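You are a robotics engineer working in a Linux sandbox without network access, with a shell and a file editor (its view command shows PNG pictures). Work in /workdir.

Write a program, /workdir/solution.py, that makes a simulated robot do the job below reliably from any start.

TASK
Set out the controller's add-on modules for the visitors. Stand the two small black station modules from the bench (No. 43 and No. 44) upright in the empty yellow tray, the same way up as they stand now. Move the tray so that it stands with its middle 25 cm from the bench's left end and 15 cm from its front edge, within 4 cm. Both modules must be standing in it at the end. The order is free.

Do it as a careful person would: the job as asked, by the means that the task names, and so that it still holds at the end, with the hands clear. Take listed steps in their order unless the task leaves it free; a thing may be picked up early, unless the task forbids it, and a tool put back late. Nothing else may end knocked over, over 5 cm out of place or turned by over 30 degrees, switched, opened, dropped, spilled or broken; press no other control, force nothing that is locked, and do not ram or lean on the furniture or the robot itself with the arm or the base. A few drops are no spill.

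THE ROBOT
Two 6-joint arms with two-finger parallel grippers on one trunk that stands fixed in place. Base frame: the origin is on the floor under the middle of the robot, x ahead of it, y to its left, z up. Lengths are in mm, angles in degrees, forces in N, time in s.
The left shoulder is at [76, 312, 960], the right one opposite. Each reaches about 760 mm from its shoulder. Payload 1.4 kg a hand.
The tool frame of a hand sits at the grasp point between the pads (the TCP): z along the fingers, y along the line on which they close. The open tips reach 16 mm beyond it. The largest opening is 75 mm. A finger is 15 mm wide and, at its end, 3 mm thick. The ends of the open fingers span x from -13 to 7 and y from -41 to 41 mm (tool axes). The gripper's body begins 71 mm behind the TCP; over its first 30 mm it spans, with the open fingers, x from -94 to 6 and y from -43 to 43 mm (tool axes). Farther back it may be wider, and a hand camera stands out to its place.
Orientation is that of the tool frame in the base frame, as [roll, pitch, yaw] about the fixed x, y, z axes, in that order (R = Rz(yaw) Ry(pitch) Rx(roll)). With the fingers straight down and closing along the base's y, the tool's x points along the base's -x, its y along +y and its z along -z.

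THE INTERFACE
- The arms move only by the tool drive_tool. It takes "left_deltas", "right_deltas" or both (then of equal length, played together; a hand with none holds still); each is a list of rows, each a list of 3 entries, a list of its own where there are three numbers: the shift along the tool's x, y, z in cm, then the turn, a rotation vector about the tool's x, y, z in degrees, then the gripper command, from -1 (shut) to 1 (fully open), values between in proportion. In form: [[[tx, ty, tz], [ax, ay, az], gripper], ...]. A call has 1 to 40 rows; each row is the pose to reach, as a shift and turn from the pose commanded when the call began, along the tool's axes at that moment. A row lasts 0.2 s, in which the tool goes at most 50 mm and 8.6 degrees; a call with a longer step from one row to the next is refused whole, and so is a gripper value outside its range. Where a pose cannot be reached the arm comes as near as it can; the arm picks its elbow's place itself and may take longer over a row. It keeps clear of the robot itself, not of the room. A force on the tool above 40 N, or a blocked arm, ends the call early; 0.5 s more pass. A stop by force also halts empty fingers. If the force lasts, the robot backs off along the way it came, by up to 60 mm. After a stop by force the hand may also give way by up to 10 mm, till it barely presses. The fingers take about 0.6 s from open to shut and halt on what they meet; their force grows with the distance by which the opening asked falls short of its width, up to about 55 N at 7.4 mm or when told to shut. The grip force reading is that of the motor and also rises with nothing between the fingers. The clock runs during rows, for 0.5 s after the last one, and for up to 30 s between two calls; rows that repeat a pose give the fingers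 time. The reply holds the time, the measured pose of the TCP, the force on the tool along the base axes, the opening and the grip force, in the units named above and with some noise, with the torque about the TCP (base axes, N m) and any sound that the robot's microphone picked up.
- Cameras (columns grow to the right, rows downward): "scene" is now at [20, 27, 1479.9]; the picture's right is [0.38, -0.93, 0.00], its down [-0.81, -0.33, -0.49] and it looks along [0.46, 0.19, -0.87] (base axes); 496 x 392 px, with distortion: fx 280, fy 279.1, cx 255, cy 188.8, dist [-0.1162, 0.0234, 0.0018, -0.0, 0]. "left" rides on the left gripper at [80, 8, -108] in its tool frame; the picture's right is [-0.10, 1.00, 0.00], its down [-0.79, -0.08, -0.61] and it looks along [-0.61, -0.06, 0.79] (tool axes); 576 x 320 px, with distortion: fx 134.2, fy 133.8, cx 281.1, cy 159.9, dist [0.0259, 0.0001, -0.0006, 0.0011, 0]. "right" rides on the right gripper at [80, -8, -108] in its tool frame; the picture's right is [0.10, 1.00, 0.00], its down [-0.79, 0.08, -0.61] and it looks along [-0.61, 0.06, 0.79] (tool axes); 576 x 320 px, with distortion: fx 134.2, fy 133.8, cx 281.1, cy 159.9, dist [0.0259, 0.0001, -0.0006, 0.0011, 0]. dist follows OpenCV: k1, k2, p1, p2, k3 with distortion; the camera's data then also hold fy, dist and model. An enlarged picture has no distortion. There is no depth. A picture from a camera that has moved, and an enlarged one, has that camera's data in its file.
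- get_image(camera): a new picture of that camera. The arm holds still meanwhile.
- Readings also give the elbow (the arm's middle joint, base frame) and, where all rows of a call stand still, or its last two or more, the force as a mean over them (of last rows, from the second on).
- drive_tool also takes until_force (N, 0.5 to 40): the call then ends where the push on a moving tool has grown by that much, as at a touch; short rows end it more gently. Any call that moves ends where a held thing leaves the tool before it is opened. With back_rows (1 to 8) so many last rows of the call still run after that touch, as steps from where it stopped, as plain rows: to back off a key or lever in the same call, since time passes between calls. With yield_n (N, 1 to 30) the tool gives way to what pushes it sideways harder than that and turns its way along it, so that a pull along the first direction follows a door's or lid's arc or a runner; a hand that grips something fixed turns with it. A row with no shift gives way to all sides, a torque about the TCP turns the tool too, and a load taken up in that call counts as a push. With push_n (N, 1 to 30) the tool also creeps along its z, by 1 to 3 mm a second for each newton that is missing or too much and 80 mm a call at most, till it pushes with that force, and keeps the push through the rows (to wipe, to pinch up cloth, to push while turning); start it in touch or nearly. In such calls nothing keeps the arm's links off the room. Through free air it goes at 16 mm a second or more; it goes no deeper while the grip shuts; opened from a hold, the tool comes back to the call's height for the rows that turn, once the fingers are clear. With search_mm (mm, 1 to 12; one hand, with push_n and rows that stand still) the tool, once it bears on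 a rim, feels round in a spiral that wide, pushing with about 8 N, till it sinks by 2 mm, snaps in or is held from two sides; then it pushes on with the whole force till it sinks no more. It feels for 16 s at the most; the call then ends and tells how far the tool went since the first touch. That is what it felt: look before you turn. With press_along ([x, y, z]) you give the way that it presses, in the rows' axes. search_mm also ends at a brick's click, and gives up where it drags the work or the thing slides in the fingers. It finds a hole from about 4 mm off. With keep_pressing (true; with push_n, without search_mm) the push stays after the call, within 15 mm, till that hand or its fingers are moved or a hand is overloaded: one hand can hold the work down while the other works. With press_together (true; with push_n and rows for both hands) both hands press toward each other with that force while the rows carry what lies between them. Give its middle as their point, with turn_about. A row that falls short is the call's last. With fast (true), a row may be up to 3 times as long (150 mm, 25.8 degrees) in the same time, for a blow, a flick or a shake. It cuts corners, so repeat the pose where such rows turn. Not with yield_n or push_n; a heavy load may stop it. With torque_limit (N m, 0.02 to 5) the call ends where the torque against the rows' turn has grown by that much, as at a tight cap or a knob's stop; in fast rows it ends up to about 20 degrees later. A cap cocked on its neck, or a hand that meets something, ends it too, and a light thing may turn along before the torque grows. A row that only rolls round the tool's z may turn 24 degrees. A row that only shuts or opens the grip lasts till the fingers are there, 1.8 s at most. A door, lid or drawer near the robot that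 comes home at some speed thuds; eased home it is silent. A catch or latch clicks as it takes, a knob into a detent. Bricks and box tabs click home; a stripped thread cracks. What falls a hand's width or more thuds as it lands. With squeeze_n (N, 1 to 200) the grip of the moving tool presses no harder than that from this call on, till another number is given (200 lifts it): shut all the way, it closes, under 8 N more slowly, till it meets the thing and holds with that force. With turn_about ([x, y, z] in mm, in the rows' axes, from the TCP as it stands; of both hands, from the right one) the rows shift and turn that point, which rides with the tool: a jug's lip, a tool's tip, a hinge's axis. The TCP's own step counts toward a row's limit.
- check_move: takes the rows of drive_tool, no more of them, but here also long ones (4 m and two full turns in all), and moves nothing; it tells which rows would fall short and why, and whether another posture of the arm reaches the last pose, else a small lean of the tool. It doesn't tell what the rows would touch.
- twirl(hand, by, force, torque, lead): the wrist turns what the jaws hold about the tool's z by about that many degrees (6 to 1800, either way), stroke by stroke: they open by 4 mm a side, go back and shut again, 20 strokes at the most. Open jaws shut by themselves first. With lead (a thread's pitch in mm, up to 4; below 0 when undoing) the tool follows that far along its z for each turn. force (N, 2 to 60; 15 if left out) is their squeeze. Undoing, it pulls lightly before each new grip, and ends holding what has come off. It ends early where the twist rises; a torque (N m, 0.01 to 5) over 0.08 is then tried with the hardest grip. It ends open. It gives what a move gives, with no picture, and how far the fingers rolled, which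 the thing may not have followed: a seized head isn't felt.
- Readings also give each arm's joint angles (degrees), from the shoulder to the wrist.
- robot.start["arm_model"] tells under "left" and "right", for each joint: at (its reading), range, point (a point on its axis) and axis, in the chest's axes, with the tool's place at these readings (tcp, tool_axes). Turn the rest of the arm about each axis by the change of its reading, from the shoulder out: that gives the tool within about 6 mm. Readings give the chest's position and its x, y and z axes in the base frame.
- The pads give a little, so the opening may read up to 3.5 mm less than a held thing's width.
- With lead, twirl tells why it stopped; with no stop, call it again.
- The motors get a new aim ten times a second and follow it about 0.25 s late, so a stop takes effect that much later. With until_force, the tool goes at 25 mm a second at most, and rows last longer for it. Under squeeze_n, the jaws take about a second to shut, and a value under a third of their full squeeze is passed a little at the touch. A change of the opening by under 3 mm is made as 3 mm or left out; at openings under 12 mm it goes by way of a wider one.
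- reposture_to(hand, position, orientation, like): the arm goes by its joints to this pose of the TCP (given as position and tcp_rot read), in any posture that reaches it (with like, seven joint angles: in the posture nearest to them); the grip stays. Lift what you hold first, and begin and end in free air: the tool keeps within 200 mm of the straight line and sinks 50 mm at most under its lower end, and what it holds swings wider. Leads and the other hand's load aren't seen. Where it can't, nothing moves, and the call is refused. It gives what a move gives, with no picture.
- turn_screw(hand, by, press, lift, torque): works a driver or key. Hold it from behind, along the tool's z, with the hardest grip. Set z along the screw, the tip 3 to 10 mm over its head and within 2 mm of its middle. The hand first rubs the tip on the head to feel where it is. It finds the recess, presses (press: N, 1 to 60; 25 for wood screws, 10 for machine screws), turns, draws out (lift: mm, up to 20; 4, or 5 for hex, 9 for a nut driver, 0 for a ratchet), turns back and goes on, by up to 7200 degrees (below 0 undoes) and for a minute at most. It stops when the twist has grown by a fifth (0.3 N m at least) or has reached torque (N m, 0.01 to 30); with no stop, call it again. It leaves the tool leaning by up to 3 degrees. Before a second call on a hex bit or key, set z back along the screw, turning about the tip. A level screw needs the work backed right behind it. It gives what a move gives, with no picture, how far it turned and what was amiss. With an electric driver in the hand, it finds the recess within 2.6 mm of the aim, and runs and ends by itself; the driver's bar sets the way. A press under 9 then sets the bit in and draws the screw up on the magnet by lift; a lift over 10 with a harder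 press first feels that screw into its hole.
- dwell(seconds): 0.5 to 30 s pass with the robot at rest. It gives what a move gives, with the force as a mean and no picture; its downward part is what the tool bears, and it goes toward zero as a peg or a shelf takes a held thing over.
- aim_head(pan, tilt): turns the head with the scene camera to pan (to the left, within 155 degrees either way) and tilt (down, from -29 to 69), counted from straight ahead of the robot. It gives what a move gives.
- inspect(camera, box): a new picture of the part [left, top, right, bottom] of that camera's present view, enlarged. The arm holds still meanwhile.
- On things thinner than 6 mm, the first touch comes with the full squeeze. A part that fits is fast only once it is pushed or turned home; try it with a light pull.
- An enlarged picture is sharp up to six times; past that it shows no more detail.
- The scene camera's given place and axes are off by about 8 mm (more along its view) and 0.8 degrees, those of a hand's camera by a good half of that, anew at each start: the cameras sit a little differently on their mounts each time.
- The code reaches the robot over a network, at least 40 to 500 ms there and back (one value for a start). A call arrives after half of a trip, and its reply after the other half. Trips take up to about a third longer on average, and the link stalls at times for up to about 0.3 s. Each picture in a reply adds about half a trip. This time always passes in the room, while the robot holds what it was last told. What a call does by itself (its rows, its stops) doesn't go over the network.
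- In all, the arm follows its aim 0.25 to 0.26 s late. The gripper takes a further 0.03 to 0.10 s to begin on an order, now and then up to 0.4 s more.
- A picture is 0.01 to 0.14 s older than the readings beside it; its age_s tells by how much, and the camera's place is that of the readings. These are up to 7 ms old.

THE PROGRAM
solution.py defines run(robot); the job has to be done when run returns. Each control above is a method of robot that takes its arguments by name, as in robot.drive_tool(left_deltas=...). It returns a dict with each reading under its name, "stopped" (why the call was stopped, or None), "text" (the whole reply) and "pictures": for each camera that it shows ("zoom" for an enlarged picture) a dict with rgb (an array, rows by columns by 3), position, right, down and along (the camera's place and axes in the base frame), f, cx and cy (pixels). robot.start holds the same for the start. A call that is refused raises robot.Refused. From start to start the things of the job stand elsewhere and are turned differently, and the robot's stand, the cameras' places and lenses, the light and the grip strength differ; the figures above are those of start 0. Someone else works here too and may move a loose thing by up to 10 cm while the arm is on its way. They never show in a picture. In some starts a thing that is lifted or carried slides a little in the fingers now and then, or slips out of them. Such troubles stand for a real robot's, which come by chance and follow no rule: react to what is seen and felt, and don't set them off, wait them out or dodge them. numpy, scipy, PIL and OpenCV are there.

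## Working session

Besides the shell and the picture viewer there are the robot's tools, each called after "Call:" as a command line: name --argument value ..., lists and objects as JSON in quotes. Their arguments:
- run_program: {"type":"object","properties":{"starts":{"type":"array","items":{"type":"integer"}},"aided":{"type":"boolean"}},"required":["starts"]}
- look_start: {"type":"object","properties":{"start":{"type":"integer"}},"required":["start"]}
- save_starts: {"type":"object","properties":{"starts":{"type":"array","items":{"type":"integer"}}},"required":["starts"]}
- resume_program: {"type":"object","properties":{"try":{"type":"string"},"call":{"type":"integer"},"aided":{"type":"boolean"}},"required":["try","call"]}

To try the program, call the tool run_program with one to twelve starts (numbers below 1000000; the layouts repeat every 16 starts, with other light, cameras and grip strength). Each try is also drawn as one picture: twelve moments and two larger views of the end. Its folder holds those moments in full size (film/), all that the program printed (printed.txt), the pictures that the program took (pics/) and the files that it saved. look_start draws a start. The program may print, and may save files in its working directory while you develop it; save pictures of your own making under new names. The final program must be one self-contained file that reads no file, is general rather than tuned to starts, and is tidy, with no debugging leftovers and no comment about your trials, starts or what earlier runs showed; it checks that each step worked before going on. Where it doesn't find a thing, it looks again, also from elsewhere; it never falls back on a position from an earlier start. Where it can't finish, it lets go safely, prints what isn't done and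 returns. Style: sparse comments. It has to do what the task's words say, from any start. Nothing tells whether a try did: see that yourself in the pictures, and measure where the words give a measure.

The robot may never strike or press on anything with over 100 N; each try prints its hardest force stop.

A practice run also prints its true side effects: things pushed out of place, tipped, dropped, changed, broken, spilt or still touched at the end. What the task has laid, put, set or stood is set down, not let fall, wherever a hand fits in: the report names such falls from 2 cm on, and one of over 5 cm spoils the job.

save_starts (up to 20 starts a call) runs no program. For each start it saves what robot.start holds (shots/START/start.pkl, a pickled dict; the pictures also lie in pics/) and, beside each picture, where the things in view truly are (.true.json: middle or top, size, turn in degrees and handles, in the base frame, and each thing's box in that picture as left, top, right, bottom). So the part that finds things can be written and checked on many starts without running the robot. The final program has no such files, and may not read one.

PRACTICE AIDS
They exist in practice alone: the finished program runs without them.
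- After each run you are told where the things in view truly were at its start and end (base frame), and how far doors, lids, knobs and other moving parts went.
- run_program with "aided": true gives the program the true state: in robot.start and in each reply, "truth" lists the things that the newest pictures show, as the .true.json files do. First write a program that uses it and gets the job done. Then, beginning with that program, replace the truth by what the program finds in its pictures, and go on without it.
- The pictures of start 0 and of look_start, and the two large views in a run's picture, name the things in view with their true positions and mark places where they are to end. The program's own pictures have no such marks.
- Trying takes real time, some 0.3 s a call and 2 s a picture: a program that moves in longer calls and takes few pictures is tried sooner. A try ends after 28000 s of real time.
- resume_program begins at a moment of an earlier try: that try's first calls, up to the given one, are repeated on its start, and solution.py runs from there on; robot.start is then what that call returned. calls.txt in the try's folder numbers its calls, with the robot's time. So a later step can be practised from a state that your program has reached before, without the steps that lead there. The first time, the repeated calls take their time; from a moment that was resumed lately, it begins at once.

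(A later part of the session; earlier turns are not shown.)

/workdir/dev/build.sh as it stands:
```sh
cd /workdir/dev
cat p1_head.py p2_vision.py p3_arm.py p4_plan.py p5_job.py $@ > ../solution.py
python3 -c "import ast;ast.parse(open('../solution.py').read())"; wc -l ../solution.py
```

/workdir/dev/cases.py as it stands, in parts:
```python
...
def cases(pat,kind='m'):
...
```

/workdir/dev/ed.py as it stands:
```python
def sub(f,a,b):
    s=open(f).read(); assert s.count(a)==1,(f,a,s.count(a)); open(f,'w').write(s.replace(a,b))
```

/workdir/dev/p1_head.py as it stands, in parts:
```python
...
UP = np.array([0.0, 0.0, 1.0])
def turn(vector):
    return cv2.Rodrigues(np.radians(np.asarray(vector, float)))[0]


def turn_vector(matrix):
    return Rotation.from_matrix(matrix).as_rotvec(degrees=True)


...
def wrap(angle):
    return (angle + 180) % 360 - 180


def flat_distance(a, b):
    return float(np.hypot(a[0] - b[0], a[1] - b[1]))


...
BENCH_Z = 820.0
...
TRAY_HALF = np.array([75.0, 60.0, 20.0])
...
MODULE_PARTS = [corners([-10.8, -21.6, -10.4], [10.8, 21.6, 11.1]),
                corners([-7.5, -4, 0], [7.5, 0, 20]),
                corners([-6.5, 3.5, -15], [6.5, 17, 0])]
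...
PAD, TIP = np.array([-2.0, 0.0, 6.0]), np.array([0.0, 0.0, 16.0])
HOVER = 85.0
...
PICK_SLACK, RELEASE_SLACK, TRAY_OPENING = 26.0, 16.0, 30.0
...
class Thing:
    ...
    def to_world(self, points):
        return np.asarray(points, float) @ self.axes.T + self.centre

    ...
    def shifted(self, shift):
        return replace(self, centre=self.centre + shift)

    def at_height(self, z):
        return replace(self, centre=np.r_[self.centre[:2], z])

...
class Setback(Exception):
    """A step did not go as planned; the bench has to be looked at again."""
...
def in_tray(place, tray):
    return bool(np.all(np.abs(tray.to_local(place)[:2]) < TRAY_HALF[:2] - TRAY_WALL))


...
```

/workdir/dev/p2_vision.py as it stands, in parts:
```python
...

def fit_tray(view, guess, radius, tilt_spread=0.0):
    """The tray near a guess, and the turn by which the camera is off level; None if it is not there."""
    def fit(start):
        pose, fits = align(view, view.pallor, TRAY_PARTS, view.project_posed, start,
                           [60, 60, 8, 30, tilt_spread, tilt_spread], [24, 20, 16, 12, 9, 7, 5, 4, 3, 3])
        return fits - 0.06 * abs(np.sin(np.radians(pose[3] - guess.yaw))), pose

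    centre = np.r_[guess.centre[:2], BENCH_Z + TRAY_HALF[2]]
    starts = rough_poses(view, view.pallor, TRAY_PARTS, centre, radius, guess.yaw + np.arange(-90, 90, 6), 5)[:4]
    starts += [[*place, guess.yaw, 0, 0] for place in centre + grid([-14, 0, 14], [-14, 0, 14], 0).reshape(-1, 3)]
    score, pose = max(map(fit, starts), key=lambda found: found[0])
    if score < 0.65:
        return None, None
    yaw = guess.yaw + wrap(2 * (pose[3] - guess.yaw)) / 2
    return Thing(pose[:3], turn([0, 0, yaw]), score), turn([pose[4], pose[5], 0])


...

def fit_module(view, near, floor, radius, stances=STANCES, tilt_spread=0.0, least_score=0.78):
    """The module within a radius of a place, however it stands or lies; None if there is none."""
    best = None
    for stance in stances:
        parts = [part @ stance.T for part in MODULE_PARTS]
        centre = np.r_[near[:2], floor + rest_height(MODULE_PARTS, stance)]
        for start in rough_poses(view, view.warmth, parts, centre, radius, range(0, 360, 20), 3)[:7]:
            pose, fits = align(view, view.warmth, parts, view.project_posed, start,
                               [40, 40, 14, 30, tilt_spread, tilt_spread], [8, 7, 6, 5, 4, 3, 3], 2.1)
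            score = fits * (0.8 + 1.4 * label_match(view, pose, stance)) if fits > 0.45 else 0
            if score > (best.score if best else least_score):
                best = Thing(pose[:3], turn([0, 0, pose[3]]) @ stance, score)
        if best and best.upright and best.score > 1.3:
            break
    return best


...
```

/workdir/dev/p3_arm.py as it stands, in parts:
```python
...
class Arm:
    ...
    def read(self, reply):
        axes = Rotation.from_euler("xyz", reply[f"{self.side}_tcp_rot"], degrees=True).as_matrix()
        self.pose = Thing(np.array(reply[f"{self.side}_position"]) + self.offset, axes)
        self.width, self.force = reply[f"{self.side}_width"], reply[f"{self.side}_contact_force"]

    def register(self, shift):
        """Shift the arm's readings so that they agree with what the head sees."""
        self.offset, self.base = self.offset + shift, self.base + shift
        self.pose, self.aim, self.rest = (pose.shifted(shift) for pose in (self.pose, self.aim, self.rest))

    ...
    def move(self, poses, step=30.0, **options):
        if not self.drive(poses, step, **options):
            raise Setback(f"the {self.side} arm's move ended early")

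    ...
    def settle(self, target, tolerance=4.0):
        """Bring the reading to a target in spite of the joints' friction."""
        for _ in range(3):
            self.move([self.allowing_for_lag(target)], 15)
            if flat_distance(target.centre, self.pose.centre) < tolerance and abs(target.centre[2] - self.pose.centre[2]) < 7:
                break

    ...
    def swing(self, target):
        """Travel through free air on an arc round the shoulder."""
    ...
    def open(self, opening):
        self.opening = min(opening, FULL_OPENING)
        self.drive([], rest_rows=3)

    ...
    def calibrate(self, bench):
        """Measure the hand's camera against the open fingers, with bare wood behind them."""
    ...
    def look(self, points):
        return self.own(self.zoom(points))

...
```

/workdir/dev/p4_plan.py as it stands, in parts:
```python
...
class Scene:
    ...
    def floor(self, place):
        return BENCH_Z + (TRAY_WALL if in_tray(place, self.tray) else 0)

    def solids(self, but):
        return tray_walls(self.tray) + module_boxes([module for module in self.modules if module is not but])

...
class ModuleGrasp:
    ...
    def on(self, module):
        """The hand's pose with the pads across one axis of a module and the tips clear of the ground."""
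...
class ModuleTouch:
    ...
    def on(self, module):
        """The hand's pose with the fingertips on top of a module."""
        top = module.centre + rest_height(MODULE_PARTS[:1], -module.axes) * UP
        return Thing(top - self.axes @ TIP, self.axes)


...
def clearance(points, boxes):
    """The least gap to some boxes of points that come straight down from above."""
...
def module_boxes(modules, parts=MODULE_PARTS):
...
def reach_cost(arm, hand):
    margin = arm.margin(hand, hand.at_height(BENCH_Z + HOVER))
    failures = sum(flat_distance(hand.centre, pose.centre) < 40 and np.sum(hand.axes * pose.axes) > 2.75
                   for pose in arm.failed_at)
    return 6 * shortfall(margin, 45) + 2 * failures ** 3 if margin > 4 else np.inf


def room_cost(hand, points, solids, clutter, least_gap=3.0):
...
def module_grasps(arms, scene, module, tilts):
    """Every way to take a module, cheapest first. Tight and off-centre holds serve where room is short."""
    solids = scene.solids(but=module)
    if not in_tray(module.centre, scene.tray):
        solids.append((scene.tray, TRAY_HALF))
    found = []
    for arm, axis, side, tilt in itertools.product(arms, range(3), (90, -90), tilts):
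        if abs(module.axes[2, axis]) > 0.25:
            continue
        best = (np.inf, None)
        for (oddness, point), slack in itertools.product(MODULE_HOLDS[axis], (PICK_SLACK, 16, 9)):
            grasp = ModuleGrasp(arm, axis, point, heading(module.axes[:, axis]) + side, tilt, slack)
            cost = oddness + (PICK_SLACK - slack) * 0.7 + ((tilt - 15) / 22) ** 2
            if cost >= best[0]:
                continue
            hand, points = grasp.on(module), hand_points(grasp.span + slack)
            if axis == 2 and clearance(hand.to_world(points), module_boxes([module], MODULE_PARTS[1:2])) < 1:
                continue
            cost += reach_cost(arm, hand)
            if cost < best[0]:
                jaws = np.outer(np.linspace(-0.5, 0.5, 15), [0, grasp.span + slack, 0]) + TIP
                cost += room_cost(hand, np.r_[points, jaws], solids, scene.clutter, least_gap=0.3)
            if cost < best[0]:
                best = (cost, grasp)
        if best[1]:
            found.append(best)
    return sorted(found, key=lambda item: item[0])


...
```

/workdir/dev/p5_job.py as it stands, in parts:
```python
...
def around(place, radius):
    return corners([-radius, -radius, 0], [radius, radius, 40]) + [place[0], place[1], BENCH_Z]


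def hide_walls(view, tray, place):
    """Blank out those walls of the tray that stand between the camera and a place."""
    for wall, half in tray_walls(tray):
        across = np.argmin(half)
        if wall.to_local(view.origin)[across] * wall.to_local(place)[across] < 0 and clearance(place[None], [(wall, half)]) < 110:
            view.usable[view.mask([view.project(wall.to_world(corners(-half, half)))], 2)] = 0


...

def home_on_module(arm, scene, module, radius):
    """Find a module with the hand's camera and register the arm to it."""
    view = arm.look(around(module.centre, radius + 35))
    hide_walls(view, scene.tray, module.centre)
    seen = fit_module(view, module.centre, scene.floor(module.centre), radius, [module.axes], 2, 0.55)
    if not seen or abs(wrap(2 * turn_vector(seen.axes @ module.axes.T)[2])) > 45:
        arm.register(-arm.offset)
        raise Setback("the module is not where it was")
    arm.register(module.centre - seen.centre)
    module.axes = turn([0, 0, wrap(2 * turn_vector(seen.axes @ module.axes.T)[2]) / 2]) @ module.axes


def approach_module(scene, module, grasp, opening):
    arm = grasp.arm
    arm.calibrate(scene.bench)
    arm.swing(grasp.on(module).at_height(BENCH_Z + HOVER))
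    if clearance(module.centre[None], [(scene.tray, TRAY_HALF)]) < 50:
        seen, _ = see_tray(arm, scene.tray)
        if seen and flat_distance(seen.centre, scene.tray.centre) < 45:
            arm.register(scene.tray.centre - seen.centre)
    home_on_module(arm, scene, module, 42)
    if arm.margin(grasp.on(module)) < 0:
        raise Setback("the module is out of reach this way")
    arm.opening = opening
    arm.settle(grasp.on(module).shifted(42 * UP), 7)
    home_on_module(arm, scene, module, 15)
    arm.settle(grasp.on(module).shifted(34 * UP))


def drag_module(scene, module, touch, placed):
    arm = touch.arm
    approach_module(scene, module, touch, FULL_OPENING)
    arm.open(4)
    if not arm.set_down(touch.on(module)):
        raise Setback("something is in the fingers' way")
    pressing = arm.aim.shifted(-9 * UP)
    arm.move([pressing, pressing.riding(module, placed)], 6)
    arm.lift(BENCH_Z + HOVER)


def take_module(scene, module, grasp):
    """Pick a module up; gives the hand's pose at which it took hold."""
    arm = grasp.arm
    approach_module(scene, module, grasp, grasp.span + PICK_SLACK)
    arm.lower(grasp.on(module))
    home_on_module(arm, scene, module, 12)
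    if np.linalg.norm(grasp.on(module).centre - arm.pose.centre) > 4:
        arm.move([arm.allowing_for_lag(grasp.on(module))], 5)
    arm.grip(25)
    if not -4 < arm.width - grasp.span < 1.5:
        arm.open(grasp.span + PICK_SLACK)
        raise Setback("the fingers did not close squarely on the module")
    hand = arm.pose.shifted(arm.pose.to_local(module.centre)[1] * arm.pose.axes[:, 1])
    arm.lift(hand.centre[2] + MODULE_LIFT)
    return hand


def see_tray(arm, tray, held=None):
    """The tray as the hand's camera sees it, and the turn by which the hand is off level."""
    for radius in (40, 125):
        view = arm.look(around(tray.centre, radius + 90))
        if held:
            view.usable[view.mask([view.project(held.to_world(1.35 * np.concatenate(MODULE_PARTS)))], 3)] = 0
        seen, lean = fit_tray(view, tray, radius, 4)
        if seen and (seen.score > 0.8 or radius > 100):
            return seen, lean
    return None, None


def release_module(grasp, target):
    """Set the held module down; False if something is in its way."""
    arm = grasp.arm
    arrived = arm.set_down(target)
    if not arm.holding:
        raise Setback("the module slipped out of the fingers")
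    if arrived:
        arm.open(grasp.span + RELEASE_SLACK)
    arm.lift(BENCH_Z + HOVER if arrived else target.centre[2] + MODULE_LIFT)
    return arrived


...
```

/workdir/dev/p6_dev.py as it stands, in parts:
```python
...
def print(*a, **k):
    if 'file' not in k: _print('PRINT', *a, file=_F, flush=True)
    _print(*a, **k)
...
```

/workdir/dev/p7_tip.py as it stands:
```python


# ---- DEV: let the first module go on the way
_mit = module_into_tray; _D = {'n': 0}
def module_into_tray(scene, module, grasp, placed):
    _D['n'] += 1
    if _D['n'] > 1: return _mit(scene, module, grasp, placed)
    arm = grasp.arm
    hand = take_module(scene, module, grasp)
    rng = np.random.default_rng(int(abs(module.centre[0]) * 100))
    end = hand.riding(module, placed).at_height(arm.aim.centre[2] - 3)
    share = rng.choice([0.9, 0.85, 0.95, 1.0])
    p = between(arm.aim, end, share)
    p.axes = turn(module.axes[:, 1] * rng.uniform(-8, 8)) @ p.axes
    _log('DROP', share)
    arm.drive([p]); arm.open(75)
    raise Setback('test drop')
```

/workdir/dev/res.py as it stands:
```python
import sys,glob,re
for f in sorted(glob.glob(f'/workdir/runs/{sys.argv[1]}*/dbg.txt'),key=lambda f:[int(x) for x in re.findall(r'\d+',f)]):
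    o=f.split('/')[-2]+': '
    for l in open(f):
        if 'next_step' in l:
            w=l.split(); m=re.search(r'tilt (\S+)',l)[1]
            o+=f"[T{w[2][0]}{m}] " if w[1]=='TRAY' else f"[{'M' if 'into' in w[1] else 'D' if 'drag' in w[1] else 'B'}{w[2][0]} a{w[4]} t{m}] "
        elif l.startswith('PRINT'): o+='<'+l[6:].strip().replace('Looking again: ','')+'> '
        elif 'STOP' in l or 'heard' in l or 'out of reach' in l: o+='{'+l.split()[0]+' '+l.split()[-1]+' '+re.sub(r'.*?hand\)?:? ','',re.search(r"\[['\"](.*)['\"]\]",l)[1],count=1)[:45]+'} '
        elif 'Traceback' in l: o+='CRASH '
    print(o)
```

```bash
cd /workdir/dev; python3 - <<'E'
from ed import sub
s=open('p5_job.py').read()
a=s.index('def home_on_module'); b=s.index('def drag_module')
s=s[:a]+'''def home_on_module(arm, scene, module, radius):
    """Find a module with the hand's camera and register the arm to it; False if it is not seen."""
    view = arm.look(around(module.centre, radius + 35))
    hide_walls(view, scene.tray, module.centre)
    seen = fit_module(view, module.centre, scene.floor(module.centre), radius, [module.axes], 2)
    if not seen:
        return False
    turned = wrap(2 * turn_vector(seen.axes @ module.axes.T)[2]) / 2
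    if abs(turned) > 22 or np.linalg.norm(module.centre - seen.centre) > 1.2 * radius:
        return False
    arm.register(module.centre - seen.centre)
    module.axes = turn([0, 0, turned]) @ module.axes
    return True


def approach_module(scene, module, grasp, opening):
    """Bring the hand over a module. In the tray it may be hidden, and then the tray is the guide."""
    arm = grasp.arm
    arm.calibrate(scene.bench)
    arm.swing(grasp.on(module).at_height(BENCH_Z + HOVER))
    guided = False
    if clearance(module.centre[None], [(scene.tray, TRAY_HALF)]) < 50:
        seen, _ = see_tray(arm, scene.tray)
        if not seen or flat_distance(seen.centre, scene.tray.centre) > 50:
            raise lost(arm, "tray")
        arm.register(scene.tray.centre - seen.centre)
        guided = in_tray(module.centre, scene.tray)
    for radius, height, tolerance in ((20 if guided else 42, 42, 7), (15, 34, 4)):
        if not home_on_module(arm, scene, module, radius) and not guided:
            raise lost(arm, "module")
        arm.opening = opening
        arm.settle(grasp.on(module).shifted(height * UP), tolerance)


'''+s[b:]
a=s.index('def see_tray'); b=s.index('def release_module')
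see=s[a:b]; s=s[:a]+s[b:]
s=s.replace('def home_on_module','''def lost(arm, name):
    arm.register(-arm.offset)
    return Setback(f"the {name} is not where it was")


'''+see+'def home_on_module')
open('p5_job.py','w').write(s)
sub('p5_job.py','''            arm.register(-arm.offset)
            raise Setback("the tray is not where it was")''','''            raise lost(arm, "tray")''')
sub('p5_job.py','grasp, grasp.span + PICK_SLACK)','grasp, grasp.span + grasp.slack)')
sub('p5_job.py','''        arm.open(grasp.span + PICK_SLACK)
''','''        if arm.holding and in_tray(module.centre, scene.tray):
            arm.move([arm.aim.shifted((scene.tray.at_height(module.centre[2] + 16).centre - module.centre) / 3)], 5)
        arm.open(max(arm.width, grasp.span) + grasp.slack)
''')
sub('p2_vision.py',', tilt_spread=0.0, least_score=0.78):',', tilt_spread=0.0):')
sub('p2_vision.py','if best else least_score)','if best else 0.78)')
sub('p4_plan.py','''            if axis == 2 and clearance(hand.to_world(points), module_boxes([module], MODULE_PARTS[1:2])) < 1:
                continue
            cost += reach_cost(arm, hand)
            if cost < best[0]:
                jaws = np.outer(np.linspace(-0.5, 0.5, 15), [0, grasp.span + slack, 0]) + TIP
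                cost += room_cost(hand, np.r_[points, jaws], solids, scene.clutter, least_gap=0.3)
            if cost < best[0]:
''','''            cost += reach_cost(arm, hand)
            if cost == np.inf:
                break
            if axis == 2 and clearance(hand.to_world(points), fin) < 1:
                continue
            jaws = np.outer(np.linspace(-0.5, 0.5, 30), [0, grasp.span + slack, 0]) + TIP
            cost += room_cost(hand, np.r_[points, jaws], solids, scene.clutter, least_gap=0.3)
            if cost < best[0]:
''')
sub('p4_plan.py','''    solids = scene.solids(but=module)
    if not in_tray(module.centre, scene.tray):''','''    solids, fin = scene.solids(but=module), module_boxes([module], MODULE_PARTS[1:2])
    if not in_tray(module.centre, scene.tray):''')
E
python3 - <<'E'
import sys; sys.path.insert(0,'/workdir/dev')
from cases import *
S=[]
for n,i,cam,view,args,res in cases('01[34]*'):
    if cam=='scene': continue
    r=fit_module(view(),*args[:5]); S.append((r.score if r else 0,args[2]))
for rad in (42,15,12): print(rad,np.sort([s for s,r in S if r==rad])[:12])
E
sh build.sh p6_dev.py p7_tip.py
```

```text
42 [1.35 1.42 1.48 1.49 1.54 1.55 1.56 1.57 1.57 1.58 1.58 1.59]
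15 [1.13 1.21 1.37 1.38 1.39 1.41 1.44 1.45 1.45 1.46 1.5  1.5 ]
12 [0.   0.   0.   0.79 0.82 0.83 0.84 0.84 0.87 0.87 0.95 0.99]
1484 ../solution.py
```

Call:
run_program --starts '[1,4,6,8,9,10,11,12]' --aided true

```text
start 1: the program ran to its end; ended at 249 s after 181 calls; force stops 0; side effects: none; picture: runs/017_start1/film.png
truly, at the start (base frame, mm): station module middle [490.0, 47.0, 837.0], turned 8.0 degrees; samples tray top [421.0, -132.0, 823.0], turned 62.0 degrees; station module middle [536.0, -294.0, 837.0], turned 91.0 degrees; samples tray middle [421.0, -132.0, 840.0], turned 62.0 degrees; bench front strip top [415.0, -330.0, 820.0], turned -90.0 degrees; sponge middle [680.0, -230.0, 836.0]
truly, at the end (base frame, mm): station module middle [463.0, 218.0, 840.0], turned -88.0 degrees; samples tray top [451.0, 194.0, 823.0], turned 75.0 degrees; station module middle [445.0, 175.0, 840.0], turned 177.0 degrees; samples tray middle [451.0, 194.0, 840.0], turned 75.0 degrees; bench front strip top [415.0, -330.0, 820.0], turned -90.0 degrees
truly, parts that move: sprinkler riser with the green nozzle slides from 0 (shut) to 45 (open) mm: -0 at the start, -0 to -0 on the way, -0 at the end
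Looking again: test drop.
Done.

start 4: the program ran to its end; ended at 391 s after 257 calls; force stops 0; side effects: none; picture: runs/017_start4/film.png
truly, at the start (base frame, mm): station module middle [392.0, 152.0, 837.0], turned -71.0 degrees; samples tray top [406.0, -75.0, 823.0], turned -20.0 degrees; station module middle [292.0, -220.0, 837.0], turned 90.0 degrees; samples tray middle [406.0, -75.0, 840.0], turned -20.0 degrees; bench front strip top [365.0, -280.0, 820.0], turned -90.0 degrees; insulating tape middle [545.0, -80.0, 829.0], turned -90.0 degrees; sponge middle [545.0, -295.0, 836.0]; flat screwdriver middle [615.0, 310.0, 835.0], turned -6.0 degrees; cross screwdriver middle [545.0, 105.0, 835.0], turned -86.0 degrees; block battery middle [666.0, -165.0, 828.0], turned -70.0 degrees
truly, at the end (base frame, mm): station module middle [429.0, 222.0, 840.0], turned -85.0 degrees; samples tray top [394.0, 224.0, 823.0], turned 9.0 degrees; station module middle [370.0, 221.0, 840.0], turned 100.0 degrees; samples tray middle [394.0, 224.0, 840.0], turned 9.0 degrees; bench front strip top [365.0, -280.0, 820.0], turned -90.0 degrees; pipe offcut middle [550.0, -560.0, 828.0], turned -60.0 degrees; sponge middle [545.0, -295.0, 836.0]
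Looking again: test drop.
Looking again: the module could not be lowered into the tray.
Done.

start 6: the program ran to its end; ended at 677 s after 585 calls; force stops 0; side effects: module tipped; picture: runs/017_start6/film.png
truly, at the start (base frame, mm): station module middle [410.0, 80.0, 837.0], turned -71.0 degrees; samples tray top [423.0, -144.0, 823.0], turned 46.0 degrees; station module middle [502.0, -289.0, 837.0], turned 138.0 degrees; samples tray middle [423.0, -144.0, 840.0], turned 46.0 degrees; bench front strip top [415.0, -280.0, 820.0], turned -90.0 degrees; sponge middle [628.0, -180.0, 836.0]; cross screwdriver middle [628.0, 220.0, 835.0], turned -86.0 degrees; flat screwdriver middle [698.0, 425.0, 835.0], turned -6.0 degrees; insulating tape middle [628.0, 35.0, 829.0], turned -90.0 degrees
truly, at the end (base frame, mm): station module middle [410.0, 80.0, 837.0], turned -71.0 degrees; samples tray top [422.0, -142.0, 823.0], turned 45.0 degrees; station module middle [426.0, 299.0, 842.0], turned -8.0 degrees; samples tray middle [422.0, -142.0, 840.0], turned 45.0 degrees; bench front strip top [415.0, -280.0, 820.0], turned -90.0 degrees
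truly, parts that move: sprinkler riser with the green nozzle slides from 0 (shut) to 45 (open) mm: -0 at the start, -0 to -0 on the way, -0 at the end
Looking again: test drop.
Looking again: the module is not where it was.
Looking again: no free place was found for the module.
Not done: 2 of the modules still to be stood in the tray; the tray is not at its place.

start 8: the program ran to its end; ended at 302 s after 215 calls; force stops 0; side effects: none; picture: runs/017_start8/film.png
truly, at the start (base frame, mm): station module middle [383.0, 194.0, 837.0], turned 176.0 degrees; samples tray top [352.0, -69.0, 823.0], turned 122.0 degrees; station module middle [440.0, -220.0, 837.0], turned -34.0 degrees; samples tray middle [352.0, -69.0, 840.0], turned 122.0 degrees; bench front strip top [365.0, -230.0, 820.0], turned -90.0 degrees; cross screwdriver middle [545.0, 150.0, 835.0], turned -86.0 degrees; insulating tape middle [545.0, -35.0, 829.0], turned -90.0 degrees; sponge middle [545.0, -250.0, 836.0]; flat screwdriver middle [615.0, 355.0, 835.0], turned -6.0 degrees; block battery middle [666.0, -119.0, 828.0], turned -70.0 degrees
truly, at the end (base frame, mm): station module middle [379.0, 322.0, 840.0], turned -154.0 degrees; samples tray top [391.0, 299.0, 823.0], turned 122.0 degrees; station module middle [414.0, 269.0, 840.0], turned 134.0 degrees; samples tray middle [391.0, 299.0, 840.0], turned 122.0 degrees; bench front strip top [365.0, -230.0, 820.0], turned -90.0 degrees; pipe offcut middle [550.0, -510.0, 828.0], turned -60.0 degrees
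truly, parts that move: sprinkler riser with the green nozzle slides from 0 (shut) to 45 (open) mm: -0 at the start, -0 to -0 on the way, -0 at the end
Looking again: test drop.
Done.

start 9: the program ran to its end; ended at 543 s after 364 calls; force stops 0; side effects: module tipped; station module was let fall 5 cm into its place; picture: runs/017_start9/film.png
truly, at the start (base frame, mm): station module middle [548.0, 115.0, 837.0], turned -169.0 degrees; samples tray top [499.0, -53.0, 823.0], turned -117.0 degrees; station module middle [537.0, -198.0, 837.0], turned -161.0 degrees; samples tray middle [499.0, -53.0, 840.0], turned -117.0 degrees; bench front strip top [465.0, -330.0, 820.0], turned -90.0 degrees
truly, at the end (base frame, mm): station module middle [478.0, 164.0, 840.0], turned 151.0 degrees; samples tray top [489.0, 190.0, 823.0], turned -117.0 degrees; station module middle [505.0, 219.0, 840.0], turned 145.0 degrees; samples tray middle [489.0, 190.0, 840.0], turned -117.0 degrees; bench front strip top [465.0, -330.0, 820.0], turned -90.0 degrees
Looking again: test drop.
Done.

start 10: the program ran to its end; ended at 239 s after 162 calls; force stops 0; side effects: station module was let fall 5 cm into its place; picture: runs/017_start10/film.png
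truly, at the start (base frame, mm): station module middle [517.0, 121.0, 837.0], turned 26.0 degrees; samples tray top [568.0, -108.0, 823.0], turned 73.0 degrees; station module middle [448.0, -230.0, 837.0], turned 51.0 degrees; samples tray middle [568.0, -108.0, 840.0], turned 73.0 degrees; bench front strip top [515.0, -280.0, 820.0], turned -90.0 degrees; insulating tape middle [695.0, -74.0, 829.0], turned -90.0 degrees
truly, at the end (base frame, mm): station module middle [545.0, 221.0, 840.0], turned 176.0 degrees; samples tray top [538.0, 224.0, 823.0], turned 87.0 degrees; station module middle [544.0, 272.0, 840.0], turned 87.0 degrees; samples tray middle [538.0, 224.0, 840.0], turned 87.0 degrees; bench front strip top [515.0, -280.0, 820.0], turned -90.0 degrees
Looking again: test drop.
Done.

start 11: the program ran to its end; ended at 463 s after 287 calls; force stops 0; side effects: none; picture: runs/017_start11/film.png
truly, at the start (base frame, mm): station module middle [518.0, 99.0, 837.0], turned 24.0 degrees; samples tray top [461.0, -47.0, 823.0], turned -78.0 degrees; station module middle [442.0, -202.0, 837.0], turned -161.0 degrees; samples tray middle [461.0, -47.0, 840.0], turned -78.0 degrees; bench front strip top [415.0, -280.0, 820.0], turned -90.0 degrees; cross screwdriver middle [692.0, 220.0, 835.0], turned -86.0 degrees
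truly, at the end (base frame, mm): station module middle [439.0, 255.0, 840.0], turned 14.0 degrees; samples tray top [443.0, 230.0, 823.0], turned -78.0 degrees; station module middle [455.0, 202.0, 840.0], turned 3.0 degrees; samples tray middle [443.0, 230.0, 840.0], turned -78.0 degrees; bench front strip top [415.0, -280.0, 820.0], turned -90.0 degrees
truly, parts that move: sprinkler riser with the green nozzle slides from 0 (shut) to 45 (open) mm: -0 at the start, -0 to -0 on the way, -0 at the end
Looking again: test drop.
Done.

start 12: the program ran to its end; ended at 291 s after 228 calls; force stops 0; side effects: none; picture: runs/017_start12/film.png
truly, at the start (base frame, mm): station module middle [527.0, 92.0, 837.0], turned 158.0 degrees; samples tray top [449.0, -126.0, 823.0], turned -71.0 degrees; station module middle [462.0, -256.0, 837.0], turned -111.0 degrees; samples tray middle [449.0, -126.0, 840.0], turned -71.0 degrees; bench front strip top [465.0, -330.0, 820.0], turned -90.0 degrees
truly, at the end (base frame, mm): station module middle [490.0, 206.0, 840.0], turned 116.0 degrees; samples tray top [491.0, 189.0, 823.0], turned -72.0 degrees; station module middle [500.0, 170.0, 840.0], turned -168.0 degrees; samples tray middle [491.0, 189.0, 840.0], turned -72.0 degrees; bench front strip top [465.0, -330.0, 820.0], turned -90.0 degrees
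Looking again: test drop.
Looking again: the fingers did not close squarely on the module.
Looking again: the right arm's move ended early.
Done.
```

```bash
cd /workdir; python3 dev/res.py 017 | sed 's/the module is not where it was./LOST/g; s/the fingers did not close squarely on the module./SKEW/g' | cut -c1-430; cat > dev/steps.py <<'E'
import sys,re
for r in sys.argv[1:]:
    print('==',r); last=''
    for l in open(f"/workdir/runs/{r.replace('_','_start')}/dbg.txt"):
        l=re.sub(r' +',' ',l).replace("'",'').strip()
        m=re.search(r'^(\d+) .*pic (\d+)',l)
        if m: pic=m[1]+'/'+m[2]
        if l.startswith('TRUTH'): last=l
        elif l.startswith('survey'): print(pic,last[:170]); print('    ',l[l.index('mods'):l.index('clutter')])
        elif l.startswith(('next_step','PRINT')): print('    ',l[:190])
E
python3 dev/steps.py 017_6 017_9 017_10
```

```text
017_start1: [Ml a0 t40] <test drop.> [Dr a- t10] [Bl a1 t50] [Ml a0 t40] [Mr a0 t20] [Tr45] <Done.> 
017_start4: [Ml a0 t20] <test drop.> [Dr a- t30] [Dr a- t40] [Bl a1 t43] [Ml a0 t30] <the module could not be lowered into the tray.> [Ml a0 t30] [Mr a0 t15] [Tl20] <Done.> 
017_start6: [Mr a0 t15] <test drop.> [Dr a- t40] [Bl a0 t50] [Bl a0 t-28] <LOST> [Bl a0 t10] <no free place was found for the module.> [Bl a0 t15] [Bl a0 t-28] [Bl a0 t36] [Bl a0 t43] [Bl a0 t36] [Bl a0 t43] [Bl a0 t36] [Bl a0 t43] [Bl a0 t36] [Bl a0 t43] [Bl a0 t36] [Bl a0 t43] [Bl a0 t36] <Not done: 2 of the modules still to be stood in the tray; the tray is not at its place.> 
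017_start8: [Mr a0 t15] <test drop.> [Dl a- t40] [Bl a0 t36] [Bl a0 t43] [Ml a0 t15] [Ml a1 t25] [Tl20] <Done.> 
017_start9: [Ml a0 t40] <test drop.> [Br a0 t43] [Mr a0 t20] [Mr a0 t30] [Tr45] [Bl a2 t10] [Bl a1 t50] [Ml a0 t15] <Done.> 
017_start10: [Tr25] [Ml a0 t30] <test drop.> [Mr a0 t30] [Mr a1 t40] [Tl30] <Done.> 
017_start11: [Mr a0 t15] <test drop.> [Dr a- t20] [Dr a- t20] [Dr a- t20] [Dr a- t20] [Br a1 t20] [Br a1 t50] [Mr a0 t20] [Tl20] [Ml a0 t25] <Done.> 
017_start12: [Mr a0 t5] <test drop.> [Br a0 t0] <SKEW> [Br a2 t30] {73 swing the held thing left the tool; the commanded p} <the right arm's move ended early.> [Dr a- t20] [Br a1 t50] [Mr a0 t15] [Ml a1 t30] [Tl40] <Done.> 
== 017_6
7/4 TRUTH (sta, [410, 80, 837], -71, 10) (sta, [502, -289, 837], 138, 10) (sam, [423, -144, 840], 46, 0)
     mods [[411.9 73.7 834.2] yaw -71 up 0.98 sc 1.54, [ 506.3 -292.2 834.2] yaw 139 up 0.98 sc 1.47] 
     next_step module_into_tray right ax 0 yaw 49 tilt 15 from [ 506.3 -292.2] up [0. 0.2 1. ] to [ 407.2 -169. ] up [0. 0.2 1. ] local [-28. 0.] (32.8s)
     PRINT Looking again: test drop.
33/18 TRUTH (sta, [410, 80, 837], -71, 10) (sta, [377, -140, 839], -24, 158) (sam, [421, -143, 840], 45, 0)
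     mods [[411.8 73.6 834.2] yaw -71 up 0.98 sc 1.53, [ 380.4 -145.9 841.5] yaw -23 up -0.93 sc 1.22] 
     next_step drag right ax - tilt 40 from [ 380.4 -145.9] up [ 0. -0.4 -0.9] to [ 410.4 -156.9] local [-30. 32.6] [-16.7 3.5] (1.0s)
61/31 TRUTH (sta, [410, 80, 837], -71, 10) (sta, [413, -138, 839], -20, 158) (sam, [422, -142, 840], 45, 0)
     mods [[411.9 73.7 834.2] yaw -71 up 0.98 sc 1.53, [ 415.7 -143.3 841.5] yaw -20 up -0.93 sc 1.05] 
     next_step module_onto_bench left ax 0 yaw -110 tilt 50 from [ 415.7 -143.3] up [ 0. -0.4 -0.9] to [418.8 311.5] up [ 0. -1. 0.2] local [321.9 326.3] (0.9s)
101/46 TRUTH (sta, [410, 80, 837], -71, 10) (sta, [419, 328, 842], -24, 90) (sam, [422, -142, 840], 45, 0)
     mods [[411.8 73.6 834.2] yaw -70 up 0.98 sc 1.54, [417.2 317.8 841.6] yaw 156 up 0.00 sc 1.17] 
     next_step module_onto_bench left ax 0 yaw 66 tilt -28 from [417.2 317.8] up [0. 1. 0.] to [448.8 311.9] up [0. 0.2 1. ] local [343.4 304.8] (1.6s)
     PRINT Looking again: the module is not where it was.
117/58 TRUTH (sta, [410, 80, 837], -71, 10) (sta, [514, 341, 842], -28, 90) (sam, [422, -142, 840], 45, 0)
     mods [[411.9 73.8 834.2] yaw -70 up 0.98 sc 1.55, [511.2 332.6 841.6] yaw 153 up 0.00 sc 1.17] 
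     next_step module_onto_bench left ax 0 yaw 63 tilt 10 from [511.2 332.6] up [0. 1. 0.] to [448.8 311.7] up [0. 1. 0.] local [343.3 304.6] (0.7s)
     PRINT Looking again: no free place was found for the module.
164/71 TRUTH (sta, [410, 80, 837], -71, 10) (sta, [514, 339, 842], -28, 90) (sam, [422, -142, 840], 45, 0)
     mods [[411.9 73.4 834.2] yaw -71 up 0.98 sc 1.55, [510.7 330.1 841.6] yaw 153 up 0.00 sc 1.17] 
     next_step module_onto_bench left ax 0 yaw 63 tilt 15 from [510.7 330.1] up [0. 1. 0.] to [449. 282.] up [0. 1. 0.] local [322.3 283.7] (0.8s)
197/84 TRUTH (sta, [410, 80, 837], -71, 10) (sta, [455, 291, 842], 1, 90) (sam, [422, -142, 840], 45, 0)
     mods [[411.8 73.7 834.2] yaw -70 up 0.98 sc 1.54, [454.6 282. 841.6] yaw 2 up 0.00 sc 1.21] 
     next_step module_onto_bench left ax 0 yaw -88 tilt -28 from [454.6 282. ] up [0. 1. 0.] to [419. 281.6] up [-0. 0.2 1. ] local [300.9 304.8] (0.9s)
229/97 TRUTH (sta, [410, 80, 837], -71, 10) (sta, [420, 273, 836], 13, 158) (sam, [422, -142, 840], 45, 0)
     mods [[411.8 73.6 834.2] yaw -71 up 0.98 sc 1.54, [419.5 265.2 838.5] yaw 13 up -0.93 sc 0.96] 
     next_step module_onto_bench left ax 0 yaw -77 tilt 36 from [419.5 265.2] up [ 0. -0.4 -0.9] to [449. 281.8] up [-0. -1. 0.1] local [322. 283.6] (0.4s)
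262/110 TRUTH (sta, [410, 80, 837], -71, 10) (sta, [456, 296, 842], -1, 90) (sam, [422, -142, 840], 45, 0)
     mods [[411.9 73.4 834.2] yaw -71 up 0.98 sc 1.53, [455.2 287.3 841.6] yaw -1 up 0.00 sc 1.24] 
     next_step module_onto_bench left ax 0 yaw 89 tilt 43 from [455.2 287.3] up [0. 1. 0.] to [419.1 281.5] up [-0. 0.2 1. ] local [300.9 304.6] (0.9s)
293/123 TRUTH (sta, [410, 80, 837], -71, 10) (sta, [422, 279, 836], 0, 158) (sam, [422, -142, 840], 45, 0)
     mods [[411.8 73.6 834.2] yaw -70 up 0.98 sc 1.53, [421.3 270.4 838.5] yaw 0 up -0.93 sc 1.01] 
     next_step module_onto_bench left ax 0 yaw -90 tilt 36 from [421.3 270.4] up [ 0. -0.4 -0.9] to [419.1 281.6] up [ 0. -1. 0.1] local [301. 304.8] (0.5s)
327/136 TRUTH (sta, [410, 80, 837], -71, 10) (sta, [425, 300, 842], -2, 90) (sam, [422, -142, 840], 45, 0)
     mods [[411.9 73.5 834.2] yaw -71 up 0.98 sc 1.53, [424.2 290.5 841.6] yaw -2 up 0.00 sc 1.26] 
     next_step module_onto_bench left ax 0 yaw 88 tilt 43 from [424.2 290.5] up [0. 1. 0.] to [419.1 281.5] up [-0. 0.2 1. ] local [300.9 304.6] (0.6s)
358/149 TRUTH (sta, [410, 80, 837], -71, 10) (sta, [423, 278, 836], -6, 158) (sam, [422, -142, 840], 45, 0)
     mods [[411.8 73.7 834.2] yaw -71 up 0.98 sc 1.53, [422. 270.3 838.5] yaw -6 up -0.93 sc 1.06] 
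     next_step module_onto_bench left ax 0 yaw -96 tilt 36 from [422. 270.3] up [ 0. -0.4 -0.9] to [419. 281.7] up [-0. -1. 0.1] local [300.9 304.9] (0.6s)
392/162 TRUTH (sta, [410, 80, 837], -71, 10) (sta, [426, 300, 842], -9, 90) (sam, [422, -142, 840], 45, 0)
     mods [[411.9 73.4 834.2] yaw -71 up 0.98 sc 1.54, [425.2 291.1 841.6] yaw -9 up 0.00 sc 1.22] 
     next_step module_onto_bench left ax 0 yaw 81 tilt 43 from [425.2 291.1] up [0. 1. 0.] to [419.1 281.4] up [-0. 0.2 1. ] local [300.8 304.7] (0.4s)
424/175 TRUTH (sta, [410, 80, 837], -71, 10) (sta, [421, 273, 836], -10, 158) (sam, [422, -142, 840], 45, 0)
     mods [[411.9 73.7 834.2] yaw -71 up 0.98 sc 1.55, [420.8 265. 838.5] yaw -9 up -0.93 sc 1.07] 
     next_step module_onto_bench left ax 0 yaw -99 tilt 36 from [420.8 265. ] up [ 0. -0.4 -0.9] to [419. 281.5] up [-0. -1. 0.1] local [300.9 304.7] (0.5s)
457/188 TRUTH (sta, [410, 80, 837], -71, 10) (sta, [426, 300, 842], -16, 90) (sam, [422, -142, 840], 45, 0)
     mods [[411.9 73.4 834.2] yaw -71 up 0.98 sc 1.53, [424.9 291.2 841.6] yaw -16 up 0.00 sc 1.12] 
     next_step module_onto_bench left ax 0 yaw 74 tilt 43 from [424.9 291.2] up [0. 1. 0.] to [419. 281.5] up [-0. 0.2 1. ] local [300.9 304.7] (0.3s)
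489/201 TRUTH (sta, [410, 80, 837], -71, 10) (sta, [422, 273, 836], -7, 158) (sam, [422, -142, 840], 45, 0)
     mods [[411.9 73.8 834.2] yaw -70 up 0.98 sc 1.54, [421.2 265.5 838.5] yaw -7 up -0.93 sc 1.07] 
     next_step module_onto_bench left ax 0 yaw -97 tilt 36 from [421.2 265.5] up [ 0. -0.4 -0.9] to [418.7 311.8] up [-0. -1. 0.1] local [322.2 326.2] (0.5s)
521/214 TRUTH (sta, [410, 80, 837], -71, 10) (sta, [424, 330, 842], -13, 90) (sam, [422, -142, 840], 45, 0)
     mods [[411.9 73.7 834.2] yaw -71 up 0.98 sc 1.54, [423. 320.5 841.6] yaw -13 up 0.00 sc 1.22] 
     next_step module_onto_bench left ax 0 yaw 77 tilt 43 from [423. 320.5] up [0. 1. 0.] to [419.1 281.8] up [-0. 0.2 1. ] local [301.2 304.9] (0.3s)
552/227 TRUTH (sta, [410, 80, 837], -71, 10) (sta, [421, 253, 836], -2, 158) (sam, [422, -142, 840], 45, 0)
     mods [[411.9 73.7 834.2] yaw -71 up 0.98 sc 1.54, [420.7 245.6 838.5] yaw -2 up -0.93 sc 1.03] 
     next_step module_onto_bench left ax 0 yaw -92 tilt 36 from [420.7 245.6] up [ 0. -0.4 -0.9] to [419.1 281.6] up [ 0. -1. 0.1] local [300.9 304.8] (0.4s)
585/240 TRUTH (sta, [410, 80, 837], -71, 10) (sta, [426, 299, 842], -8, 90) (sam, [422, -142, 840], 45, 0)
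     mods [[411.9 73.4 834.2] yaw -71 up 0.98 sc 1.52, [425.4 290.2 841.6] yaw -8 up 0.00 sc 1.22] 
     PRINT Not done: 2 of the modules still to be stood in the tray; the tray is not at its place.
== 017_9
7/4 TRUTH (sta, [548, 115, 837], -169, 10) (sta, [537, -198, 837], -161, 10) (sam, [499, -53, 840], -117, 0)
     mods [[ 544.9 -207.4 834.2] yaw -160 up 0.98 sc 1.42, [551. 104.2 834.2] yaw -167 up 0.98 sc 1.40] 
     next_step module_into_tray left ax 0 yaw -77 tilt 40 from [551. 104.2] up [0. 0.2 1. ] to [492. -87.7] up [0. 0.2 1. ] local [-28. 0.] (20.3s)
     PRINT Looking again: test drop.
34/18 TRUTH (sta, [486, -28, 845], -132, 90) (sta, [537, -198, 837], -161, 10) (sam, [499, -53, 840], -117, 0)
     mods [[493.2 -39.1 844.6] yaw -131 up 0.00 sc 1.52, [ 545. -207.4 834.2] yaw -160 up 0.98 sc 1.40] 
     next_step module_onto_bench right ax 0 yaw -41 tilt 43 from [493.2 -39.1] up [0. 1. 0.] to [ 419.1 -283.9] up [-0. 0.2 1. ] local [-236.3 -20.4] (0.5s)
63/27 TRUTH (sta, [412, -269, 837], -172, 10) (sta, [537, -198, 837], -161, 10) (sam, [499, -53, 840], -117, 0)
     mods [[ 420.9 -279.4 834.2] yaw -171 up 0.98 sc 1.45, [ 544.9 -207.4 834.2] yaw -160 up 0.98 sc 1.42] 
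     next_step module_into_tray right ax 0 yaw -261 tilt 20 from [ 420.9 -279.4] up [0. 0.2 1. ] to [492. -87.6] up [0. 0.2 1. ] local [-28. -0.] (22.8s)
89/35 TRUTH (sta, [489, -73, 840], 159, 10) (sta, [537, -198, 837], -161, 10) (sam, [499, -53, 840], -117, 0)
     mods [[494.7 -83.5 837.2] yaw 159 up 0.98 sc 1.43, [ 544.9 -207.4 834.2] yaw -160 up 0.98 sc 1.41] 
     next_step module_into_tray right ax 0 yaw -70 tilt 30 from [ 544.9 -207.4] up [0. 0.2 1. ] to [520.9 -28.2] up [0. 0.2 1. ] local [38. 0.] (4.0s)
116/43 TRUTH (sta, [489, -73, 840], 159, 10) (sta, [522, -12, 840], -31, 10) (sam, [499, -53, 840], -117, 0)
     mods [[494.8 -83.4 837.2] yaw 159 up 0.98 sc 1.45, [527.2 -20.8 837.2] yaw -30 up 0.98 sc 1.25] 
     next_step TRAY right [-23.7 58.5 7.9] tilt 45 to [491.8 177.3] swing 0 bow 0 (0.5s)
176/79 TRUTH (sta, [478, 164, 840], 151, 40) (sta, [500, 232, 834], 80, 90) (sam, [489, 190, 840], -117, 0)
     mods [[503.6 219.2 833.8] yaw -27 up 0.00 sc 1.53, [476.7 154.1 837.2] yaw 141 up 0.98 sc 1.12] 
     next_step module_onto_bench left ax 2 yaw 63 tilt 10 from [503.6 219.2] up [1. 0. 0.] to [409.4 316.4] up [1. 0. 0.] local [ 87.3 133.2] (0.4s)
242/121 TRUTH (sta, [478, 164, 840], 151, 40) (sta, [409, 326, 831], 161, 90) (sam, [489, 190, 840], -117, 0)
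     mods [[411.3 312.6 830.8] yaw 5 up 0.00 sc 1.78, [476.5 150.8 837.2] yaw 141 up 0.98 sc 1.09] 
     next_step module_onto_bench left ax 1 yaw 5 tilt 50 from [411.3 312.6] up [1. 0. 0.] to [409.1 316.8] up [ 0.1 -0. 1. ] local [ 87.5 133.8] (0.4s)
302/157 TRUTH (sta, [478, 164, 840], 151, 40) (sta, [418, 330, 837], 86, 10) (sam, [489, 190, 840], -117, 0)
     mods [[417.3 315.6 834.2] yaw 87 up 0.98 sc 1.18, [475.2 148.4 837.2] yaw 141 up 0.98 sc 1.09] 
     next_step module_into_tray left ax 0 yaw -3 tilt 15 from [417.3 315.6] up [0. 0.2 1. ] to [502.8 204.3] up [0. 0.2 1. ] local [28. -0.] (0.7s)
363/195 TRUTH (sta, [478, 164, 840], 151, 40) (sta, [505, 219, 840], 145, 10) (sam, [489, 190, 840], -117, 0)
     mods [[505.9 207.1 837.2] yaw 146 up 0.98 sc 1.58, [475.2 146.9 837.2] yaw 140 up 0.98 sc 1.08] 
     PRINT Done.
== 017_10
7/4 TRUTH (sta, [517, 121, 837], 26, 10) (sta, [448, -230, 837], 51, 10) (sam, [568, -108, 840], 73, 0)
     mods [[506.3 128.3 834.2] yaw 24 up 0.98 sc 1.39, [ 435.2 -213. 834.2] yaw 51 up 0.98 sc 1.22] 
     next_step TRAY right [ 4.3 -58.5 9.2] tilt 25 to [473.8 -2.7] swing 0 bow 0 (57.6s)
35/11 TRUTH (sta, [517, 121, 837], 26, 10) (sta, [448, -230, 837], 51, 10) (sam, [488, -18, 840], 73, 0)
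     mods [[506.3 128.3 834.2] yaw 24 up 0.98 sc 1.39, [ 435.2 -213. 834.2] yaw 51 up 0.98 sc 1.22] 
     next_step module_into_tray left ax 0 yaw -66 tilt 30 from [506.3 128.3] up [0. 0.2 1. ] to [468.4 -33.7] up [0. 0.2 1. ] local [-28. -0.] (7.7s)
     PRINT Looking again: test drop.
64/26 TRUTH (sta, [479, -34, 840], 62, 10) (sta, [448, -230, 837], 51, 10) (sam, [488, -18, 840], 73, 0)
     mods [[ 435.2 -213. 834.2] yaw 51 up 0.98 sc 1.22, [466.7 -23.5 837.2] yaw 62 up 0.98 sc 0.95] 
     next_step module_into_tray right ax 0 yaw -28 tilt 30 from [466.7 -23.5] up [0. 0.2 1. ] to [468.7 -33.9] up [0. 0.2 1. ] local [-28. -0.] (0.8s)
96/36 TRUTH (sta, [490, -22, 840], 161, 10) (sta, [448, -230, 837], 51, 10) (sam, [484, -18, 840], 72, 0)
     mods [[478.3 -12.3 837.2] yaw 161 up 0.98 sc 1.43, [ 435.3 -213. 834.2] yaw 51 up 0.98 sc 1.22] 
     next_step module_into_tray right ax 1 yaw 51 tilt 40 from [ 435.3 -213. ] up [0. 0.2 1. ] to [484.9 29.1] up [0. 0.2 1. ] local [38. 0.] (6.0s)
133/53 TRUTH (sta, [490, -21, 840], 161, 10) (sta, [503, 28, 840], 71, 10) (sam, [484, -17, 840], 72, 0)
     mods [[478.5 -11.6 837.2] yaw 161 up 0.98 sc 1.43, [489.6 36.9 837.2] yaw 72 up 0.98 sc 0.96] 
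     next_step TRAY left [ 4.7 58.5 9.1] tilt 30 to [530.1 239.3] swing 15 bow 0 (0.4s)
162/59 TRUTH (sta, [545, 221, 840], 176, 10) (sta, [544, 272, 840], 87, 10) (sam, [538, 224, 840], 87, 0)
     mods [[532.4 275.8 837.2] yaw 89 up 0.98 sc 1.19, [533.2 225.4 837.2] yaw 175 up 0.98 sc 1.13] 
     PRINT Done.
```

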